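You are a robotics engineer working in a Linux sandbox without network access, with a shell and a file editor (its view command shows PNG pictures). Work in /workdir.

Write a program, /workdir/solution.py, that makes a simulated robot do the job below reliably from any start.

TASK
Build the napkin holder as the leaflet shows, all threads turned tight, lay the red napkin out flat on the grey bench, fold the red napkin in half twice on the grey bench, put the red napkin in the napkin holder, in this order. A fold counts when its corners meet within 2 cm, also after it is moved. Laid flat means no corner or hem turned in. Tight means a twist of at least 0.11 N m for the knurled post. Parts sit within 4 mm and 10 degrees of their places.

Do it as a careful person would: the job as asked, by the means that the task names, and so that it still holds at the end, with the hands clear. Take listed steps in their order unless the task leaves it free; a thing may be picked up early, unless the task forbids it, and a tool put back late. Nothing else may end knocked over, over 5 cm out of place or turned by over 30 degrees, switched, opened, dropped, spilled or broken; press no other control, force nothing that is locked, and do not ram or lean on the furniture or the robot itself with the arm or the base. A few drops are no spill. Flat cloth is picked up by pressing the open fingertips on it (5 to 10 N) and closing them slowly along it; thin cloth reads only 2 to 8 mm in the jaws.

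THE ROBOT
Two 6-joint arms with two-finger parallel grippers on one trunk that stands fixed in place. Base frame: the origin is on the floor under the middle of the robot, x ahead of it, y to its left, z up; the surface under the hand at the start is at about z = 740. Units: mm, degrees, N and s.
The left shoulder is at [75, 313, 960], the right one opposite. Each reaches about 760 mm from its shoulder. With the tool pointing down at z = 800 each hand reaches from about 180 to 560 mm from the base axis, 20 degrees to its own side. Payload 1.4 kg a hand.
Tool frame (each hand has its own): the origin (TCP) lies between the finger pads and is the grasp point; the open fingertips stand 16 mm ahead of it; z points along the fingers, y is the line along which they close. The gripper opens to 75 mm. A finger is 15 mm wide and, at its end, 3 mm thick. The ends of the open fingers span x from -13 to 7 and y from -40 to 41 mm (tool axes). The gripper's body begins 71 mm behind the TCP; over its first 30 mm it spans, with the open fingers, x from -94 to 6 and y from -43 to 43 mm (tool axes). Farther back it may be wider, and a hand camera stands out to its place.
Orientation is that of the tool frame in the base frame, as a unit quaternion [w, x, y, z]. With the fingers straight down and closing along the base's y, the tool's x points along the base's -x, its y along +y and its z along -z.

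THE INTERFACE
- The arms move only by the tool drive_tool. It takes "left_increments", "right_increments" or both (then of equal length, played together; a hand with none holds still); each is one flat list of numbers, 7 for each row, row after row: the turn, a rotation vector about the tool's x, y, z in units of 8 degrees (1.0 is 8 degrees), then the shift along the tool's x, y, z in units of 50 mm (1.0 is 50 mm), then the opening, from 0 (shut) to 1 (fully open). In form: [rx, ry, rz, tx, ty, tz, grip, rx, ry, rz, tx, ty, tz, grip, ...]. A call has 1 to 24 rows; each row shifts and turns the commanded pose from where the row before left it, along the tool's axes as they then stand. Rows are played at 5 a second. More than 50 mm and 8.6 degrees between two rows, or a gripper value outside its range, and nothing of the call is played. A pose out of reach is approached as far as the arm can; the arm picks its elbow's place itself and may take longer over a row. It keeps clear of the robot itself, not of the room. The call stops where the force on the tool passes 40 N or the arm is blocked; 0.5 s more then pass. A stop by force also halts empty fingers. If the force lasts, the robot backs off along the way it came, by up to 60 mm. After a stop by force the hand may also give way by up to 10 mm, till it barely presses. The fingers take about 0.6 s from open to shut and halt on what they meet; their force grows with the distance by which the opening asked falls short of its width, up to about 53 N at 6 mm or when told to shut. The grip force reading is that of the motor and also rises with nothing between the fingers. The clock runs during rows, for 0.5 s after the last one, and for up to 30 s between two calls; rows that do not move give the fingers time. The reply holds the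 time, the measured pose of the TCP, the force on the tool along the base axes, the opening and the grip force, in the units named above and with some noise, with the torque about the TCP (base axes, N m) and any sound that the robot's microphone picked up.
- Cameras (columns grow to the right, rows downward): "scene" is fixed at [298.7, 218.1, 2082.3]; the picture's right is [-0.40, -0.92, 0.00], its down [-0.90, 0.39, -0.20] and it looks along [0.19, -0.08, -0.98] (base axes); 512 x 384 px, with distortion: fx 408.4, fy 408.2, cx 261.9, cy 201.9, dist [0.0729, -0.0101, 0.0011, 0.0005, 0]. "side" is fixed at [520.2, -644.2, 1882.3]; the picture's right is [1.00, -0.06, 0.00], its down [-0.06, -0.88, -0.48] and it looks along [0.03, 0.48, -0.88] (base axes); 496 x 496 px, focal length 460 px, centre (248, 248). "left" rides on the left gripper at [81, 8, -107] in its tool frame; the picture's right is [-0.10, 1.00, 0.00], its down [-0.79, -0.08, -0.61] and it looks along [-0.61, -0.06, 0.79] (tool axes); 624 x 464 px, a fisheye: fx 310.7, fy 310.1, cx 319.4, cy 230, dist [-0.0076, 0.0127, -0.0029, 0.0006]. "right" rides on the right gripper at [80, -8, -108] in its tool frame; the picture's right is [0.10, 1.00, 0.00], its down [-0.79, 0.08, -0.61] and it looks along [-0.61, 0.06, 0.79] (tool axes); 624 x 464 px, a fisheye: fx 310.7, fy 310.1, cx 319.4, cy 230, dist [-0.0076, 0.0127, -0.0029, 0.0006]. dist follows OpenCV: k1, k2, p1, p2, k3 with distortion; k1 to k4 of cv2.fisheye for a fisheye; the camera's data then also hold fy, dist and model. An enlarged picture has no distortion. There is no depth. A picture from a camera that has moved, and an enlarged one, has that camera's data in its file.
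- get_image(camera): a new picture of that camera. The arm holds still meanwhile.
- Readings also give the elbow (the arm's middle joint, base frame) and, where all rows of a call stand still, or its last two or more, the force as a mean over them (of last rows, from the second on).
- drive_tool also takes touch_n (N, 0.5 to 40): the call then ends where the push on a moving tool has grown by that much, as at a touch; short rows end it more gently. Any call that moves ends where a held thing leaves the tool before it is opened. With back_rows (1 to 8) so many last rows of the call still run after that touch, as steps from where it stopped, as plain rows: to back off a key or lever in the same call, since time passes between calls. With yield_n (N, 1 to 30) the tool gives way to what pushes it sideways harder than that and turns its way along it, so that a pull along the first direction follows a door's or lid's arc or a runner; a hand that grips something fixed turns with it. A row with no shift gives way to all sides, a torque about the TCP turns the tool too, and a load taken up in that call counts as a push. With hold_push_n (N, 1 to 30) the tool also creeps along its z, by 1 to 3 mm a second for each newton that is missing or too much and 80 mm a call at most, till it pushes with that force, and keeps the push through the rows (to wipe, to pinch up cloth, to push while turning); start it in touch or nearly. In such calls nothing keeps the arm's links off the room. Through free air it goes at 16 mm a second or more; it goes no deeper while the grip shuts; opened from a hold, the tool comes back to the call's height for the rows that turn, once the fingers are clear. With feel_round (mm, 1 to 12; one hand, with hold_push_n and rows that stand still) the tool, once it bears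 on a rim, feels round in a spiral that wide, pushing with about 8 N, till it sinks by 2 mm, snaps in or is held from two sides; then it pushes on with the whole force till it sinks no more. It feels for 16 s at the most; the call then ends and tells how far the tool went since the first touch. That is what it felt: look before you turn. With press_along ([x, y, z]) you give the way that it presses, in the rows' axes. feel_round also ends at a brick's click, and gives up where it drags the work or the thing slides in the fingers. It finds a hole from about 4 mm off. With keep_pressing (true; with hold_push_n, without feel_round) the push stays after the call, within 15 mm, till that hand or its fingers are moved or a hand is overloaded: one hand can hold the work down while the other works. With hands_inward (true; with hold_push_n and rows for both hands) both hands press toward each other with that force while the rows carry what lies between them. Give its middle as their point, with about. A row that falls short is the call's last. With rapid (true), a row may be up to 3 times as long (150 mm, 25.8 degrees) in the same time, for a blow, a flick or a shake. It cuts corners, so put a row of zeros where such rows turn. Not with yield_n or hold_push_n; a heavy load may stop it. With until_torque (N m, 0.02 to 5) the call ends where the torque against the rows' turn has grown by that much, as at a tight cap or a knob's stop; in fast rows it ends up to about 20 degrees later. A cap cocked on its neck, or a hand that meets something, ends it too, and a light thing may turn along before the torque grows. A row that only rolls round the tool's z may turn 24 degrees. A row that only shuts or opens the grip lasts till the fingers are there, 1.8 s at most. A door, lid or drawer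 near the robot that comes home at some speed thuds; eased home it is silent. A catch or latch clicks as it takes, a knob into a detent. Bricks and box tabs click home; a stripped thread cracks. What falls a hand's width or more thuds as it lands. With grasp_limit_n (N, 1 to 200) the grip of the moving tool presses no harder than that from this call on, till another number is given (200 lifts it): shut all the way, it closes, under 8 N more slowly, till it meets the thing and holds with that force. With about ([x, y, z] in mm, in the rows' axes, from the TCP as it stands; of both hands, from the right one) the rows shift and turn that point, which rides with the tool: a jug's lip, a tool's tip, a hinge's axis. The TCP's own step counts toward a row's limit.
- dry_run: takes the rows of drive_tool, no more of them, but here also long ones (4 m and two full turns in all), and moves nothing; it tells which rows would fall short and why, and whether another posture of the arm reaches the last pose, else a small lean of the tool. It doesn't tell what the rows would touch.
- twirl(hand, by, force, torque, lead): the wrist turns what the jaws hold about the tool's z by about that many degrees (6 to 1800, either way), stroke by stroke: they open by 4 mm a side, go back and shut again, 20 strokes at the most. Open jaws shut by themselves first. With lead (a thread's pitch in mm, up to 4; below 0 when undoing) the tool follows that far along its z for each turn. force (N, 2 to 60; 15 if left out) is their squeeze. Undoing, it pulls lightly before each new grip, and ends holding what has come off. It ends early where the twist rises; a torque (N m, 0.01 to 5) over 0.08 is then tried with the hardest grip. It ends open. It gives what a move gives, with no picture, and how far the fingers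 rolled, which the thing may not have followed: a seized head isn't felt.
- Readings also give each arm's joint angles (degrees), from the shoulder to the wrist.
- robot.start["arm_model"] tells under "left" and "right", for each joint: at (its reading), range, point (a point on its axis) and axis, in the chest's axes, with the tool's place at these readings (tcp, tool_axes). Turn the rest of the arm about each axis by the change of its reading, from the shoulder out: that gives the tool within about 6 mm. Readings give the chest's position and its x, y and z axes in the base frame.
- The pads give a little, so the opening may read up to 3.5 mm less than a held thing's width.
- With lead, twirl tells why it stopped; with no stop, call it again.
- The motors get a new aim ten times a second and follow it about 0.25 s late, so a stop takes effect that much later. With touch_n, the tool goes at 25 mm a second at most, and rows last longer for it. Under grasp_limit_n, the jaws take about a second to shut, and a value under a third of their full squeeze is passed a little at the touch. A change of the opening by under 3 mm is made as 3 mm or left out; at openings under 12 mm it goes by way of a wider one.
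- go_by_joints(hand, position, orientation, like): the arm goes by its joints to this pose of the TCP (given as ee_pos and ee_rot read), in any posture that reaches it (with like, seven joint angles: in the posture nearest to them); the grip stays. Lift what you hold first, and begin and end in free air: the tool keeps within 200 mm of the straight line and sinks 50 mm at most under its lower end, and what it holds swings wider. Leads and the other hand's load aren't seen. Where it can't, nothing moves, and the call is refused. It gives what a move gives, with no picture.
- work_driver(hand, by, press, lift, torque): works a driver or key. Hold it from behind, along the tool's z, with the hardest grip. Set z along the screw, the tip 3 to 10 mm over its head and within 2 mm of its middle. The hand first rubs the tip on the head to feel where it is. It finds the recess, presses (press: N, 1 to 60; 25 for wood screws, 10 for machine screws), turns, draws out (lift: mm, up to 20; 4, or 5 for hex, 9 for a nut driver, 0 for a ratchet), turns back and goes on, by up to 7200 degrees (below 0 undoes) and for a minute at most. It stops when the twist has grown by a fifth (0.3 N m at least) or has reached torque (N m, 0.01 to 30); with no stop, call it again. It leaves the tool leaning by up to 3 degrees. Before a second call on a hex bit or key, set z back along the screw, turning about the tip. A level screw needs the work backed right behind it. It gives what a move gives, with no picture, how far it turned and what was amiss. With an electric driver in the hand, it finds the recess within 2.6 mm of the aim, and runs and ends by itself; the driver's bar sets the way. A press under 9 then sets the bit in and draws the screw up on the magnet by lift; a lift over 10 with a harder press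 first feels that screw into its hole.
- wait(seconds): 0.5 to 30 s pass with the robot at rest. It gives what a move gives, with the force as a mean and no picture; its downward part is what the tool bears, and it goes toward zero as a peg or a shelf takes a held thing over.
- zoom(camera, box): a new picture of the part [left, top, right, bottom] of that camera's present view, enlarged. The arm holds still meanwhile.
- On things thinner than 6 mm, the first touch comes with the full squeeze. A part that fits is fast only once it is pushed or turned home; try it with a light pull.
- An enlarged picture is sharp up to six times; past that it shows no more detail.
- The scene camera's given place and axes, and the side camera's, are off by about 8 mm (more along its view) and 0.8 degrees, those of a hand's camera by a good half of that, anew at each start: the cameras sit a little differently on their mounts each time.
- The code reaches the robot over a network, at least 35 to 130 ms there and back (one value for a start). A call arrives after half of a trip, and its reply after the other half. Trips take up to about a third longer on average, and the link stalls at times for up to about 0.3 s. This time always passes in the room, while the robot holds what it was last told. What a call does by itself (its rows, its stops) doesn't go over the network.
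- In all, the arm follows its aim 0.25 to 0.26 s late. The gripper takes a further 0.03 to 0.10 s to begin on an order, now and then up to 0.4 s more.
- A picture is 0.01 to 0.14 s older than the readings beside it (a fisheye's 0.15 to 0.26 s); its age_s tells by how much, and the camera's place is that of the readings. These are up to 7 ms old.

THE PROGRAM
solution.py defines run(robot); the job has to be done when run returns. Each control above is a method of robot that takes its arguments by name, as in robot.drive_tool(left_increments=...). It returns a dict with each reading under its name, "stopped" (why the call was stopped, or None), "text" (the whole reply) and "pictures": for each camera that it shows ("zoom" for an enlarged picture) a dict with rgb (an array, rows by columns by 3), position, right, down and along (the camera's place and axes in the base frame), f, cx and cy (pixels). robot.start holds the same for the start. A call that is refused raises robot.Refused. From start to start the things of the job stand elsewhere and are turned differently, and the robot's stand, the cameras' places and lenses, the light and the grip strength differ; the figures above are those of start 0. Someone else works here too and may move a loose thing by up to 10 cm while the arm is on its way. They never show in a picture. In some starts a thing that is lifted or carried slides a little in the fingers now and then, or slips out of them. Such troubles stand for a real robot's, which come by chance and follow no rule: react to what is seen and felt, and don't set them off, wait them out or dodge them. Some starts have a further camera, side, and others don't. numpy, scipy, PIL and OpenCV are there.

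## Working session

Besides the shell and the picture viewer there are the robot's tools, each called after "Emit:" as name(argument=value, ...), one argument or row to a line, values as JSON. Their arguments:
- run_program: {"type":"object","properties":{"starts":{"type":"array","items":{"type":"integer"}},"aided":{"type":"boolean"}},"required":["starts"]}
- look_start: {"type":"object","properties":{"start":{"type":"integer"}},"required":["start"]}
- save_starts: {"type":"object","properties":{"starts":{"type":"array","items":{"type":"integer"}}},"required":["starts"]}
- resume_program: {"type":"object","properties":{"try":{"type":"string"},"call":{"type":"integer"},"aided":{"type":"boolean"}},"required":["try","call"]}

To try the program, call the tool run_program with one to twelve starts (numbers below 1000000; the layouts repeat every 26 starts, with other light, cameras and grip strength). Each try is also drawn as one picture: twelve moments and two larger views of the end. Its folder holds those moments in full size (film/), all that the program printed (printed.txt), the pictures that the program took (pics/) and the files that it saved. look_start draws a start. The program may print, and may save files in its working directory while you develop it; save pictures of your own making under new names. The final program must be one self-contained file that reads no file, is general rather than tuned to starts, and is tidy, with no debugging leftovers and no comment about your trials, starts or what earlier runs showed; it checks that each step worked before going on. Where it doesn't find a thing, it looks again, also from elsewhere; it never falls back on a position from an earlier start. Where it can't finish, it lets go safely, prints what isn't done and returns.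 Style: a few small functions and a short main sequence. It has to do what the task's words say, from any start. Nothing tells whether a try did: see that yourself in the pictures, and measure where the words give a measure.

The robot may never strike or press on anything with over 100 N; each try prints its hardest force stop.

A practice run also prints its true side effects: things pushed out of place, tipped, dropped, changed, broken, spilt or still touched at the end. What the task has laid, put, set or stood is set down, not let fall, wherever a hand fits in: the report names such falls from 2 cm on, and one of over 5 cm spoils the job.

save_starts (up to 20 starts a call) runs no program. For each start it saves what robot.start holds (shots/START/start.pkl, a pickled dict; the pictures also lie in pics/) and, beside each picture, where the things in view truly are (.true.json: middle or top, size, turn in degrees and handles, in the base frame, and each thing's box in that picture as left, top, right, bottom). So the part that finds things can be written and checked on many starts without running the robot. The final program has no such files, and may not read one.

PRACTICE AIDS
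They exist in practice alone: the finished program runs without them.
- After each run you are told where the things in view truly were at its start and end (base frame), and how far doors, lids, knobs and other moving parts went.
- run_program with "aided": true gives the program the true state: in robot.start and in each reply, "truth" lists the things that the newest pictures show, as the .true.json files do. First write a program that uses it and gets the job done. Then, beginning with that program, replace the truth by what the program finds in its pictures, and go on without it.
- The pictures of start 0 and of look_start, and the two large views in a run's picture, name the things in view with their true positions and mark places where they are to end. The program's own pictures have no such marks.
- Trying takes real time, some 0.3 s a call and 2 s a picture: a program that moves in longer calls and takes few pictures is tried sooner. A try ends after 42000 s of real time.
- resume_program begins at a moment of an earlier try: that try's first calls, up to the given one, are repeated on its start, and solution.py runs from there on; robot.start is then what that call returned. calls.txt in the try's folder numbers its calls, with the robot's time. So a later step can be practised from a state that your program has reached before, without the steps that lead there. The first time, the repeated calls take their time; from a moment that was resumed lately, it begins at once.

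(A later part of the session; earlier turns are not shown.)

Emit:
run_program(
  starts=[1000,1001,1002,1003,1004,1005,1006,1007,1008,1009,1010,1011],
  aided=false,
)

```text
start 1000: the program ran to its end; ended at 1395 s after 944 calls; force stops 1, the hardest at 40 N; side effects: none; picture: runs/175_start1000/film.png
truly, at the start (base frame, mm): napkin holder middle [445.0, -282.0, 752.0], turned 172.0 degrees; name plate middle [314.0, 375.0, 769.0], turned -80.0 degrees; wire rail middle [488.0, 443.0, 778.0], turned -80.0 degrees; knurled post middle [474.0, 325.0, 757.0], turned -40.0 degrees; wire rail middle [501.0, 374.0, 778.0], turned -80.0 degrees; knurled post middle [360.0, 364.0, 760.0], turned -10.0 degrees; red napkin middle [422.0, 35.0, 756.0], its own corners [[463.0, 67.0, 741.0], [518.0, -34.0, 741.0], [389.0, -40.0, 741.0], [320.0, 163.0, 741.0]], 34% lying open; grey bench top [598.0, -20.0, 740.0], turned -90.0 degrees; napkin holder top [445.0, -282.0, 752.0], turned 172.0 degrees; rail board middle [440.0, 399.0, 755.0], turned -80.0 degrees
truly, at the end (base frame, mm): napkin holder middle [418.0, -204.0, 752.0], turned -178.0 degrees; name plate middle [412.0, -74.0, 772.0], turned 2.0 degrees; wire rail middle [548.0, -199.0, 782.0], turned -178.0 degrees; knurled post middle [482.0, -332.0, 780.0], turned -119.0 degrees; wire rail middle [288.0, -209.0, 782.0], turned -178.0 degrees; knurled post middle [362.0, -336.0, 780.0], turned -171.0 degrees; red napkin middle [428.0, -209.0, 754.0], its own corners [[518.0, -116.0, 754.0], [511.0, -128.0, 759.0], [510.0, -115.0, 753.0], [517.0, -116.0, 753.0]], 26% lying open; grey bench top [598.0, -20.0, 740.0], turned -90.0 degrees; napkin holder top [418.0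, -204.0, 752.0], turned -178.0 degrees; rail board middle [438.0, 396.0, 755.0], turned -79.0 degrees
Done: the folded napkin lies in the finished holder.

start 1001: the program ran to its end; ended at 2550 s after 1612 calls; force stops 2, the hardest at 40 N; side effects: none; picture: runs/175_start1001/film.png
truly, at the start (base frame, mm): napkin holder middle [520.0, -267.0, 752.0], turned 100.0 degrees; name plate middle [360.0, 339.0, 769.0], turned -75.0 degrees; wire rail middle [527.0, 421.0, 778.0], turned -75.0 degrees; knurled post middle [559.0, 469.0, 758.0], turned 120.0 degrees; wire rail middle [545.0, 354.0, 778.0], turned -75.0 degrees; knurled post middle [415.0, 379.0, 760.0], turned 112.0 degrees; red napkin middle [511.0, 86.0, 758.0], its own corners [[548.0, 121.0, 741.0], [614.0, 32.0, 744.0], [482.0, 15.0, 741.0], [401.0, 209.0, 741.0]], 28% lying open; grey bench top [648.0, 30.0, 740.0], turned -90.0 degrees; napkin holder top [520.0, -267.0, 752.0], turned 100.0 degrees; rail board middle [483.0, 373.0, 755.0], turned -75.0 degrees
truly, at the end (base frame, mm): napkin holder middle [373.0, -200.0, 752.0], turned 76.0 degrees; name plate middle [499.0, -233.0, 772.0], turned -104.0 degrees; wire rail middle [341.0, -326.0, 782.0], turned -104.0 degrees; knurled post middle [262.0, -110.0, 780.0], turned -45.0 degrees; wire rail middle [405.0, -74.0, 782.0], turned -104.0 degrees; knurled post middle [232.0, -226.0, 780.0], turned -171.0 degrees; red napkin middle [387.0, -208.0, 755.0], its own corners [[490.0, -146.0, 753.0], [494.0, -147.0, 763.0], [502.0, -144.0, 756.0], [497.0, -147.0, 753.0]], 26% lying open; grey bench top [648.0, 30.0, 740.0], turned -90.0 degrees; napkin holder top [373.0, -200.0, 752.0], turned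 76.0 degrees; rail board middle [478.0, 371.0, 755.0], turned -75.0 degrees
Beginning again with the napkin: the corners of the first fold do not meet.
Beginning again with the napkin: the corners of the first fold do not meet.
Trying again: the holder cannot be brought to a better place.
Done: the folded napkin lies in the finished holder.

start 1002: the program ran to its end; ended at 3016 s after 1792 calls; force stops 2, the hardest at 40 N; side effects: none; picture: runs/175_start1002/film.png
truly, at the start (base frame, mm): napkin holder middle [437.0, -298.0, 752.0], turned -122.0 degrees; name plate middle [284.0, 411.0, 769.0], turned -92.0 degrees; wire rail middle [468.0, 439.0, 778.0], turned -92.0 degrees; knurled post middle [289.0, 495.0, 757.0], turned 114.0 degrees; wire rail middle [466.0, 369.0, 778.0], turned -92.0 degrees; knurled post middle [457.0, 323.0, 757.0], turned -28.0 degrees; red napkin middle [434.0, 101.0, 759.0], its own corners [[484.0, 131.0, 740.0], [519.0, 39.0, 755.0], [391.0, 11.0, 741.0], [346.0, 251.0, 741.0]], 30% lying open; grey bench top [598.0, 30.0, 740.0], turned -90.0 degrees; napkin holder top [437.0, -298.0, 752.0], turned -122.0 degrees; rail board middle [412.0, 406.0, 755.0], turned -92.0 degrees
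truly, at the end (base frame, mm): napkin holder middle [367.0, -299.0, 752.0], turned -120.0 degrees; name plate middle [253.0, -234.0, 772.0], turned -120.0 degrees; wire rail middle [431.0, -186.0, 782.0], turned -120.0 degrees; knurled post middle [450.0, -415.0, 780.0], turned -19.0 degrees; wire rail middle [302.0, -411.0, 782.0], turned -120.0 degrees; knurled post middle [509.0, -311.0, 780.0], turned 16.0 degrees; red napkin middle [383.0, 89.0, 742.0], its own corners [[558.0, -100.0, 746.0], [546.0, 244.0, 741.0], [215.0, 280.0, 741.0], [199.0, -94.0, 741.0]], 95% lying open; grey bench top [598.0, 30.0, 740.0], turned -90.0 degrees; napkin holder top [367.0, -299.0, 752.0], turned -120.0 degrees; rail board middle [404.0, 407.0, 755.0], turned -93.0 degrees
Beginning again with the napkin: the corners of the first fold do not meet.
Beginning again with the napkin: the corners of the first fold do not meet.
Not done: laying out, folding and stowing the napkin (it has taken too long).

start 1003: the program ran to its end; ended at 3153 s after 1887 calls; force stops 3, the hardest at 57 N; side effects: none; picture: runs/175_start1003/film.png
truly, at the start (base frame, mm): napkin holder middle [527.0, -359.0, 752.0], turned 10.0 degrees; name plate middle [333.0, 286.0, 769.0], turned -87.0 degrees; wire rail middle [514.0, 330.0, 778.0], turned -87.0 degrees; knurled post middle [370.0, 302.0, 760.0], turned -138.0 degrees; wire rail middle [517.0, 260.0, 778.0], turned -87.0 degrees; knurled post middle [531.0, 365.0, 760.0], turned 108.0 degrees; red napkin middle [469.0, 54.0, 759.0], its own corners [[535.0, 93.0, 744.0], [538.0, -31.0, 751.0], [440.0, -50.0, 741.0], [378.0, 185.0, 741.0]], 27% lying open; grey bench top [648.0, -70.0, 740.0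], turned -90.0 degrees; napkin holder top [527.0, -359.0, 752.0], turned 10.0 degrees; rail board middle [461.0, 292.0, 755.0], turned -87.0 degrees
truly, at the end (base frame, mm): napkin holder middle [416.0, -234.0, 752.0], turned -8.0 degrees; name plate middle [397.0, -363.0, 772.0], turned 172.0 degrees; wire rail middle [287.0, -215.0, 781.0], turned -8.0 degrees; knurled post middle [494.0, -114.0, 780.0], turned -150.0 degrees; wire rail middle [545.0, -253.0, 782.0], turned 172.0 degrees; knurled post middle [375.0, -97.0, 780.0], turned -87.0 degrees; red napkin middle [401.0, 74.0, 743.0], its own corners [[479.0, 170.0, 741.0], [484.0, 166.0, 747.0], [487.0, 170.0, 749.0], [475.0, 164.0, 757.0]], 26% lying open; grey bench top [648.0, -70.0, 740.0], turned -90.0 degrees; napkin holder top [416.0, -234.0, 752.0], turned -8.0 degrees; rail board middle [453.0, 294.0, 755.0], turned -85.0 degrees
Trying again: a name plate has shifted in the right hand.
Beginning again with the napkin: the corners of the second fold do not meet.
Beginning again with the napkin: the corners of the first fold do not meet.
Not done: laying out, folding and stowing the napkin (it has taken too long).

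start 1004: the program ran to its end; ended at 2165 s after 1444 calls; force stops 0; side effects: none; picture: runs/175_start1004/film.png
truly, at the start (base frame, mm): napkin holder middle [538.0, -457.0, 752.0], turned 99.0 degrees; name plate middle [363.0, 298.0, 769.0], turned -88.0 degrees; wire rail middle [544.0, 339.0, 778.0], turned -88.0 degrees; knurled post middle [608.0, 300.0, 760.0], turned -59.0 degrees; wire rail middle [546.0, 269.0, 778.0], turned -88.0 degrees; knurled post middle [441.0, 125.0, 751.0], turned -63.0 degrees; red napkin middle [543.0, -75.0, 758.0], its own corners [[575.0, -11.0, 741.0], [653.0, -103.0, 745.0], [507.0, -134.0, 741.0], [419.0, 35.0, 741.0]], 32% lying open; grey bench top [698.0, -120.0, 740.0], turned -90.0 degrees; napkin holder top [538.0, -457.0, 752.0], turned 99.0 degrees; rail board middle [490.0, 302.0, 755.0], turned -88.0 degrees
truly, at the end (base frame, mm): napkin holder middle [481.0, -196.0, 752.0], turned 78.0 degrees; name plate middle [610.0, -223.0, 772.0], turned -102.0 degrees; wire rail middle [455.0, -324.0, 781.0], turned 78.0 degrees; knurled post middle [366.0, -111.0, 780.0], turned -121.0 degrees; wire rail middle [507.0, -69.0, 781.0], turned 78.0 degrees; knurled post middle [342.0, -229.0, 780.0], turned 152.0 degrees; red napkin middle [492.0, -210.0, 755.0], its own corners [[604.0, -145.0, 754.0], [607.0, -149.0, 754.0], [601.0, -153.0, 756.0], [592.0, -145.0, 753.0]], 26% lying open; grey bench top [698.0, -120.0, 740.0], turned -90.0 degrees; napkin holder top [481.0, -196.0, 752.0], turned 78.0 degrees; rail board middle [486.0, 299.0, 755.0], turned -88.0 degrees
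Beginning again with the napkin: the corners of the first fold do not meet.
Done: the folded napkin lies in the finished holder.

start 1005: the program ran to its end; ended at 394 s after 337 calls; force stops 0; side effects: none; picture: runs/175_start1005/film.png
truly, at the start (base frame, mm): napkin holder middle [461.0, -195.0, 752.0], turned 15.0 degrees; name plate middle [250.0, 475.0, 769.0], turned -92.0 degrees; wire rail middle [434.0, 505.0, 778.0], turned -92.0 degrees; knurled post middle [270.0, 379.0, 754.0], turned 39.0 degrees; wire rail middle [432.0, 435.0, 778.0], turned -92.0 degrees; knurled post middle [377.0, 469.0, 760.0], turned -175.0 degrees; red napkin middle [386.0, 178.0, 758.0], its own corners [[421.0, 222.0, 740.0], [493.0, 129.0, 742.0], [401.0, 69.0, 741.0], [250.0, 282.0, 741.0]], 29% lying open; grey bench top [598.0, 80.0, 740.0], turned -90.0 degrees; napkin holder top [461.0, -195.0, 752.0], turned 15.0 degrees; rail board middle [378.0, 471.0, 755.0], turned -92.0 degrees
truly, at the end (base frame, mm): napkin holder middle [461.0, -195.0, 752.0], turned 15.0 degrees; name plate middle [250.0, 475.0, 769.0], turned -92.0 degrees; wire rail middle [434.0, 505.0, 778.0], turned -92.0 degrees; knurled post middle [270.0, 379.0, 754.0], turned 39.0 degrees; wire rail middle [432.0, 435.0, 778.0], turned -92.0 degrees; knurled post middle [377.0, 469.0, 760.0], turned -175.0 degrees; red napkin middle [386.0, 178.0, 758.0], its own corners [[421.0, 222.0, 740.0], [493.0, 129.0, 742.0], [401.0, 69.0, 741.0], [250.0, 282.0, 741.0]], 29% lying open; grey bench top [598.0, 80.0, 740.0], turned -90.0 degrees; napkin holder top [461.0, -195.0, 752.0], turned 15.0 degrees; rail board middle [378.0, 471.0, 755.0], turned -92.0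 degrees
Trying again: a post is nowhere to be seen.
Trying again: a post is nowhere to be seen.
Trying again: a post is nowhere to be seen.
Trying again: a post is nowhere to be seen.
Not done: building the holder, and laying out, folding and stowing the napkin (I could not find both posts).

start 1006: the program ran to its end; ended at 1268 s after 951 calls; force stops 0; side effects: nh post1 on the floor; picture: runs/175_start1006/film.png
truly, at the start (base frame, mm): napkin holder middle [173.0, -632.0, 752.0], turned -51.0 degrees; name plate middle [513.0, -8.0, 769.0], turned -135.0 degrees; wire rail middle [666.0, -113.0, 778.0], turned -135.0 degrees; knurled post middle [581.0, -189.0, 757.0], turned -141.0 degrees; wire rail middle [617.0, -162.0, 778.0], turned -135.0 degrees; knurled post middle [673.0, -49.0, 757.0], turned 76.0 degrees; red napkin middle [404.0, -313.0, 759.0], its own corners [[464.0, -322.0, 741.0], [422.0, -425.0, 744.0], [324.0, -356.0, 741.0], [416.0, -145.0, 741.0]], 27% lying open; grey bench top [479.0, -508.0, 740.0], turned -135.0 degrees; napkin holder top [173.0, -632.0, 752.0], turned -51.0 degrees; leaflet middle [418.0, -819.0, 873.0], turned -130.0 degrees
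truly, at the end (base frame, mm): napkin holder middle [173.0, -632.0, 752.0], turned -51.0 degrees; name plate middle [515.0, -13.0, 769.0], turned -135.0 degrees; wire rail middle [668.0, -118.0, 778.0], turned -135.0 degrees; knurled post middle [582.0, -194.0, 757.0], turned -147.0 degrees; wire rail middle [618.0, -167.0, 778.0], turned -135.0 degrees; knurled post middle [669.0, -265.0, 11.0], turned -150.0 degrees; red napkin middle [404.0, -313.0, 759.0], its own corners [[464.0, -322.0, 741.0], [422.0, -425.0, 744.0], [324.0, -356.0, 741.0], [416.0, -145.0, 741.0]], 27% lying open; grey bench top [479.0, -508.0, 740.0], turned -135.0 degrees; napkin holder top [173.0, -632.0, 752.0], turned -51.0 degrees; leaflet middle [418.0, -819.0, 873.0], turned -130.0 degrees
Trying again: no hand can get at a post.
Trying again: the left hand missed a post.
Trying again: a post is nowhere to be seen.
Trying again: a post is nowhere to be seen.
Trying again: a post is nowhere to be seen.
Trying again: a post is nowhere to be seen.
Trying again: a post is not where it was.
Trying again: a post is nowhere to be seen.
Trying again: a post is nowhere to be seen.
Trying again: a post is not where it was.
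Trying again: a post is nowhere to be seen.
Trying again: a post is nowhere to be seen.
Trying again: a post is not where it was.
Trying again: a post is nowhere to be seen.
Trying again: a post is not where it was.
Not done: building the holder, and laying out, folding and stowing the napkin (a post is nowhere to be seen).

start 1007: the program ran to its end; ended at 1316 s after 1072 calls; force stops 3, the hardest at 46 N; side effects: nh post1 on the floor; picture: runs/175_start1007/film.png
truly, at the start (base frame, mm): napkin holder middle [399.0, -265.0, 752.0], turned 2.0 degrees; name plate middle [217.0, 411.0, 769.0], turned -84.0 degrees; wire rail middle [395.0, 465.0, 778.0], turned -84.0 degrees; knurled post middle [298.0, 352.0, 760.0], turned -40.0 degrees; wire rail middle [403.0, 395.0, 778.0], turned -84.0 degrees; knurled post middle [180.0, 363.0, 751.0], turned 176.0 degrees; red napkin middle [383.0, 66.0, 758.0], its own corners [[417.0, 91.0, 741.0], [483.0, 8.0, 751.0], [388.0, -43.0, 741.0], [258.0, 171.0, 741.0]], 26% lying open; grey bench top [548.0, 30.0, 740.0], turned -90.0 degrees; napkin holder top [399.0, -265.0, 752.0], turned 2.0 degrees; rail board middle [344.0, 424.0, 755.0], turned -84.0 degrees
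truly, at the end (base frame, mm): napkin holder middle [399.0, -264.0, 752.0], turned 1.0 degrees; name plate middle [205.0, 413.0, 769.0], turned -84.0 degrees; wire rail middle [384.0, 461.0, 778.0], turned -84.0 degrees; knurled post middle [336.0, -135.0, 780.0], turned 23.0 degrees; wire rail middle [391.0, 391.0, 778.0], turned -84.0 degrees; red napkin middle [383.0, 66.0, 758.0], its own corners [[417.0, 91.0, 741.0], [483.0, 8.0, 751.0], [388.0, -43.0, 741.0], [258.0, 171.0, 741.0]], 26% lying open; grey bench top [548.0, 30.0, 740.0], turned -90.0 degrees; napkin holder top [399.0, -264.0, 752.0], turned 1.0 degrees; rail board middle [333.0, 420.0, 755.0], turned -84.0 degrees
Trying again: a post is not where it was.
Trying again: the left hand missed a post.
Trying again: the left hand missed a post.
Trying again: a post is not where it was.
Trying again: a post is nowhere to be seen.
Trying again: a post is nowhere to be seen.
Trying again: a post is nowhere to be seen.
Trying again: a post is nowhere to be seen.
Trying again: a post is nowhere to be seen.
Trying again: a post is nowhere to be seen.
Trying again: a post is nowhere to be seen.
Trying again: a post is nowhere to be seen.
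Trying again: a post is nowhere to be seen.
Trying again: a post is nowhere to be seen.
Trying again: a post is nowhere to be seen.
Not done: building the holder, and laying out, folding and stowing the napkin (a post is nowhere to be seen).

start 1008: the program ran to its end; ended at 3229 s after 1979 calls; force stops 2, the hardest at 40 N; side effects: none; picture: runs/175_start1008/film.png
truly, at the start (base frame, mm): napkin holder middle [451.0, -466.0, 752.0], turned -122.0 degrees; name plate middle [275.0, 363.0, 769.0], turned -108.0 degrees; wire rail middle [460.0, 340.0, 778.0], turned -108.0 degrees; knurled post middle [276.0, 273.0, 757.0], turned -168.0 degrees; wire rail middle [438.0, 273.0, 778.0], turned -108.0 degrees; knurled post middle [346.0, 338.0, 760.0], turned -74.0 degrees; red napkin middle [431.0, -68.0, 760.0], its own corners [[463.0, -26.0, 740.0], [546.0, -103.0, 748.0], [434.0, -144.0, 741.0], [282.0, 14.0, 741.0]], 29% lying open; grey bench top [598.0, -70.0, 740.0], turned -90.0 degrees; napkin holder top [451.0, -466.0, 752.0], turned -122.0 degrees; rail board middle [397.0, 324.0, 755.0], turned -108.0 degrees
truly, at the end (base frame, mm): napkin holder middle [355.0, -383.0, 752.0], turned -83.0 degrees; name plate middle [226.0, -398.0, 772.0], turned -83.0 degrees; wire rail middle [340.0, -254.0, 782.0], turned 97.0 degrees; knurled post middle [491.0, -427.0, 780.0], turned -17.0 degrees; wire rail middle [370.0, -512.0, 782.0], turned -83.0 degrees; knurled post middle [477.0, -308.0, 780.0], turned -168.0 degrees; red napkin middle [397.0, -16.0, 741.0], its own corners [[213.0, 172.0, 741.0], [213.0, -205.0, 741.0], [587.0, -197.0, 741.0], [574.0, 171.0, 743.0]], 97% lying open; grey bench top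 [598.0, -70.0, 740.0], turned -90.0 degrees; napkin holder top [355.0, -383.0, 752.0], turned -83.0 degrees; rail board middle [396.0, 310.0, 755.0], turned -104.0 degrees
Trying again: a rail does not come up as it should.
Trying again: the holder cannot be brought to a better place.
Trying again: a pinch did not take.
Beginning again with the napkin: the hands cannot take the folded napkin.
Beginning again with the napkin: the corners of the second fold do not meet.
Beginning again with the napkin: the corners of the first fold do not meet.
Not done: laying out, folding and stowing the napkin (it has taken too long).

start 1009: the program ran to its end; ended at 2220 s after 1452 calls; force stops 1, the hardest at 40 N; side effects: none; picture: runs/175_start1009/film.png
truly, at the start (base frame, mm): napkin holder middle [452.0, -365.0, 752.0], turned -25.0 degrees; name plate middle [220.0, 283.0, 769.0], turned -82.0 degrees; wire rail middle [396.0, 342.0, 778.0], turned -82.0 degrees; knurled post middle [342.0, 221.0, 757.0], turned -28.0 degrees; wire rail middle [406.0, 273.0, 778.0], turned -82.0 degrees; knurled post middle [401.0, 136.0, 751.0], turned -104.0 degrees; red napkin middle [457.0, -10.0, 757.0], its own corners [[494.0, 35.0, 741.0], [542.0, -74.0, 744.0], [451.0, -112.0, 741.0], [341.0, 107.0, 741.0]], 30% lying open; grey bench top [548.0, -70.0, 740.0], turned -90.0 degrees; napkin holder top [452.0, -365.0, 752.0], turned -25.0 degrees; rail board middle [347.0, 300.0, 755.0], turned -82.0 degrees
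truly, at the end (base frame, mm): napkin holder middle [419.0, -276.0, 752.0], turned 0.0 degrees; name plate middle [420.0, -406.0, 772.0], turned -180.0 degrees; wire rail middle [289.0, -277.0, 781.0], turned 0.0 degrees; knurled post middle [358.0, -147.0, 780.0], turned -73.0 degrees; wire rail middle [548.0, -275.0, 781.0], turned -180.0 degrees; knurled post middle [478.0, -146.0, 780.0], turned 35.0 degrees; red napkin middle [440.0, -278.0, 755.0], its own corners [[521.0, -371.0, 753.0], [528.0, -372.0, 754.0], [527.0, -371.0, 755.0], [524.0, -364.0, 759.0]], 26% lying open; grey bench top [548.0, -70.0, 740.0], turned -90.0 degrees; napkin holder top [419.0, -276.0, 752.0], turned 0.0 degrees; rail board middle [344.0, 299.0, 755.0], turned -82.0 degrees
Beginning again with the napkin: the corners of the second fold do not meet.
Beginning again with the napkin: the corners of the first fold do not meet.
Trying again: the holder cannot be brought to a better place.
Done: the folded napkin lies in the finished holder.

start 1010: the program ran to its end; ended at 3115 s after 1932 calls; force stops 0; side effects: none; picture: runs/175_start1010/film.png
truly, at the start (base frame, mm): napkin holder middle [478.0, -291.0, 752.0], turned -147.0 degrees; name plate middle [372.0, 369.0, 769.0], turned -83.0 degrees; wire rail middle [550.0, 426.0, 778.0], turned -83.0 degrees; knurled post middle [367.0, 436.0, 760.0], turned -142.0 degrees; wire rail middle [558.0, 356.0, 778.0], turned -83.0 degrees; knurled post middle [434.0, 427.0, 760.0], turned 92.0 degrees; red napkin middle [513.0, 63.0, 757.0], its own corners [[544.0, 105.0, 741.0], [617.0, 36.0, 755.0], [494.0, -29.0, 741.0], [369.0, 146.0, 741.0]], 30% lying open; grey bench top [648.0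, 30.0, 740.0], turned -90.0 degrees; napkin holder top [478.0, -291.0, 752.0], turned -147.0 degrees; rail board middle [500.0, 384.0, 755.0], turned -83.0 degrees
truly, at the end (base frame, mm): napkin holder middle [399.0, -320.0, 752.0], turned -167.0 degrees; name plate middle [370.0, -193.0, 772.0], turned 12.0 degrees; wire rail middle [526.0, -291.0, 782.0], turned 12.0 degrees; knurled post middle [486.0, -434.0, 780.0], turned -77.0 degrees; wire rail middle [272.0, -348.0, 782.0], turned -167.0 degrees; knurled post middle [369.0, -460.0, 780.0], turned -119.0 degrees; red napkin middle [442.0, 66.0, 741.0], its own corners [[255.0, -125.0, 741.0], [253.0, 253.0, 741.0], [626.0, 253.0, 741.0], [606.0, -101.0, 755.0]], 98% lying open; grey bench top [648.0, 30.0, 740.0], turned -90.0 degrees; napkin holder top [399.0, -320.0, 752.0], turned -167.0 degrees; rail board middle [495.0, 384.0, 755.0], turned -83.0 degrees
Trying again: a pinch did not take.
Beginning again with the napkin: the corners of the second fold do not meet.
Not done: laying out, folding and stowing the napkin (it has taken too long).

start 1011: the program ran to its end; ended at 2144 s after 1335 calls; force stops 2, the hardest at 54 N; side effects: none; picture: runs/175_start1011/film.png
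truly, at the start (base frame, mm): napkin holder middle [394.0, -268.0, 752.0], turned -168.0 degrees; name plate middle [244.0, 373.0, 769.0], turned -84.0 degrees; wire rail middle [423.0, 426.0, 778.0], turned -84.0 degrees; knurled post middle [326.0, 377.0, 760.0], turned -78.0 degrees; wire rail middle [430.0, 356.0, 778.0], turned -84.0 degrees; knurled post middle [230.0, 454.0, 757.0], turned 128.0 degrees; red napkin middle [323.0, 105.0, 760.0], its own corners [[373.0, 138.0, 741.0], [409.0, 62.0, 755.0], [295.0, 9.0, 741.0], [220.0, 231.0, 741.0]], 26% lying open; grey bench top [548.0, 30.0, 740.0], turned -90.0 degrees; napkin holder top [394.0, -268.0, 752.0], turned -168.0 degrees; rail board middle [372.0, 386.0, 755.0], turned -84.0 degrees
truly, at the end (base frame, mm): napkin holder middle [424.0, -212.0, 752.0], turned 175.0 degrees; name plate middle [435.0, -82.0, 772.0], turned 175.0 degrees; wire rail middle [554.0, -223.0, 782.0], turned -5.0 degrees; knurled post middle [473.0, -347.0, 780.0], turned -89.0 degrees; wire rail middle [294.0, -202.0, 782.0], turned 175.0 degrees; knurled post middle [354.0, -337.0, 780.0], turned -23.0 degrees; red napkin middle [432.0, -229.0, 755.0], its own corners [[528.0, -153.0, 753.0], [530.0, -162.0, 756.0], [536.0, -154.0, 754.0], [535.0, -149.0, 754.0]], 26% lying open; grey bench top [548.0, 30.0, 740.0], turned -90.0 degrees; napkin holder top [424.0, -212.0, 752.0], turned 175.0 degrees; rail board middle [371.0, 385.0, 755.0], turned -84.0 degrees
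Beginning again with the napkin: the corners of the first fold do not meet.
Done: the folded napkin lies in the finished holder.
```

```bash
cd /workdir && cp solution.py solution_175.py && ./py - <<'EOF'
import numpy as np, itertools
C={1000:[[518,-116,754],[511,-128,759],[510,-115,753],[517,-116,753]],1001:[[490,-146,753],[494,-147,763],[502,-144,756],[497,-147,753]],1004:[[604,-145,754],[607,-149,754],[601,-153,756],[592,-145,753]],1009:[[521,-371,753],[528,-372,754],[527,-371,755],[524,-364,759]],1011:[[528,-153,753],[530,-162,756],[536,-154,754],[535,-149,754]]}
for k,c in C.items(): print(k,round(max(np.linalg.norm(np.subtract(a,b)) for a,b in itertools.combinations(c,2)),1))
from PIL import Image
ims=[Image.open(f'runs/175_start{s}/film.png') for s in (1000,1001,1004,1009,1011,1005,1007,1003)]
print(ims[0].size)
EOF
ls runs/175_start1005 runs/175_start1005/film; ls runs/175_start1005/pics | wc -l; ls runs/175_start1005/pics | head -70 | tr '\n' ' '; grep -n "twirl" runs/175_start100[0149]/calls.txt runs/175_start1011/calls.txt | cut -c1-260 | head -12; grep -n "^def search" -A32 solution.py; grep -n "^def list_parts" -A22 solution.py; grep -n "^def \|^class " src/e_parts.py
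```

```text
1000 14.8
1001 12.5
1004 15.6
1009 10.2
1011 14.1
(1280, 1000)
runs/175_start1005:
calls.txt
film
film.png
pics
printed.txt
solution.py

runs/175_start1005/film:
00_0s.png
01_37s.png
02_117s.png
03_127s.png
04_194s.png
05_245s.png
06_264s.png
07_283s.png
08_329s.png
09_333s.png
10_387s.png
11_394s.png
496
000_left.json 000_left.png 000_right.json 000_right.png 000_scene.json 000_scene.png 000_side.json 000_side.png 004_scene.json 004_scene.png 005_zoom.json 005_zoom.png 006_zoom.json 006_zoom.png 010_scene.json 010_scene.png 011_zoom.json 011_zoom.png 012_zoom.json 012_zoom.png 014_right.json 014_right.png 017_right.json 017_right.png 019_right.json 019_right.png 021_right.json 021_right.png 024_right.json 024_right.png 026_right.json 026_right.png 029_right.json 029_right.png 032_right.json 032_right.png 034_right.json 034_right.png 038_right.json 038_right.png 042_right.json 042_right.png 046_left.json 046_left.png 048_left.json 048_left.png 051_left.json 051_left.png 053_left.json 053_left.png 056_left.json 056_left.png 058_left.json 058_left.png 061_left.json 061_left.png 065_left.json 065_left.png 067_left.json 067_left.png 071_left.json 071_left.png 075_left.json 075_left.png 078_scene.json 078_scene.png 079_zoom.json 079_zoom.png 080_scene.json 080_scene.png 1407:def search(room, part):
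1408-    """Find a loose part: first round where it was, then all over the bench, last with the hands' cameras."""
1409-    rig, last = room.rig, room.board if part.pose is None else part.pose
1410-    park(room, *rig.hands)
1411-    places = [room.board @ part.stand, room.holder @ part.seat] if part.stand is not None else []
1412-    for place in places + ([pivoted(room, part)] if part.kind is RAIL else []):
1413-        part.pose, part.on_board = place, place is not places[1]
1414-        if measure(room, part, rig.overview(), (4, 4, 1), (2, 2, 3), least=0.3 if part.kind is PLATE else 0.62):
1415-            part.pose, part.stand = place, inv(room.board) @ place if part.on_board else part.stand
1416-            return
1417-    part.pose, part.on_board = None, False
1418-    for by_hand, centre in itertools.product((False, True), [at(last), *carry(room.bench, box((-200, 160), (380, 0, -380), (0,)))]):
1419-        if by_hand:
1420-            view = whole = look_at(room, rig.left if centre[1] > 0 else rig.right, centre * [1, 1, 0] + BENCH_Z * Z, 330)
1421-        else:
1422-            whole = rig.overview()
1423-            view = rig.zoom(whole, centre * [1, 1, 0] + box((-250, 250), (-250, 250), (BENCH_Z,)))
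1424-        if spot(room, part, view, whole):
1425-            return
1426-    part.pose = last
1427-    raise Mishap(f"a {part.kind.name} is nowhere to be seen")
1428-
1429-
1430-def place_holder(room, seen):
1431-    room.holder = flat_pose(*at(seen)[:2], heading(seen[:3, 0]))
1432-    for part in room.parts:
1433-        if part.fast:
1434-            part.pose = room.holder @ part.seat
1435-
1436-
1437-def place_board(room, board):
1438-    room.board = board
1439-    for part in room.parts:
1188:def list_parts(room):
1189-    """The parts in the leaflet's order; rails and plate stand in their places on the board."""
1190-    posts = [Part(POST, shift(x, STUD_Y, HOLDER_TOP)) for x in (-STUD_X, STUD_X)]
1191-    rails = [Part(RAIL, shift(s * SOCKET_X, 0, HOLDER_TOP), shift(35 * s, 59, BOARD_TOP)) for s in (1, -1)]
1192-    plate = Part(PLATE, shift(0, SLOT_Y, HOLDER_TOP) @ turn(Z, 90), shift(0, -128, BOARD_TOP) @ turn(Z, 90))
1193-    room.parts = posts + rails + [plate]
1194-    place_board(room, room.board)
1195-
1196-
1197-# ---------------------------------------------------------------- finding the parts and what else is on the bench
1198-
1199-def shaded(plan, view, balls):
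1200-    """The cells of a plan that balls hide from the camera."""
1201-    mask, camera = np.zeros(plan.seen.shape, np.uint8), at(view.pose)
1202-    for ball in balls[balls[:, 2] < camera[2] - 30]:
1203-        scale = (plan.points[0, 0, 2] - camera[2]) / (ball[2] - camera[2])
1204-        row, column = plan.cells(camera + (ball[:3] - camera) * scale)
1205-        cv2.circle(mask, (int(column), int(row)), int((ball[3] * 1.15 + 3) * scale / plan.cell), 1, -1)
1206-    return mask > 0
1207-
1208-
1209-def bench_plan(room, view, z, cell):
1210-    """A plan of the bench top, in which what the arms hide counts as unseen."""
5:def grips_along(place, width, spins=(0,), leans=(0,), depth=4.0):
11:class Kind:
27:def post_kind():
39:def rail_wire():
48:def rail_kind():
58:def plate_kind():
71:class Part:
90:def list_parts(room):
101:def shaded(plan, view, balls):
111:def bench_plan(room, view, z, cell):
121:def disc(radius):
125:def heap_blocks(plan, mask, height):
136:def find_clutter(room):
150:def template(kind, lying, ray, cell):
162:def likeness(room, plan, look):
173:def spots(room, part, view):
194:def bedded(room, kind, where):
209:def screens(room, view, camera, but, error):
218:def outskirts(part, margin):
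222:def enlarge(room, view, part, margin):
226:def match(room, part, near, mm, degrees, axes=np.eye(4)):
246:def measure(room, part, view, mm, degrees, axes=np.eye(4), least=0.62):
255:def sight_board(room, view):
264:def darkest_rail(view, choices):
284:def pivoted(room, rail):
291:def right_way_up(view, plate):
297:def spot(room, part, view, whole):
312:def search(room, part):
335:def place_holder(room, seen):
342:def place_board(room, board):
349:def relocate_boards(room):
357:def relocate(room):
```

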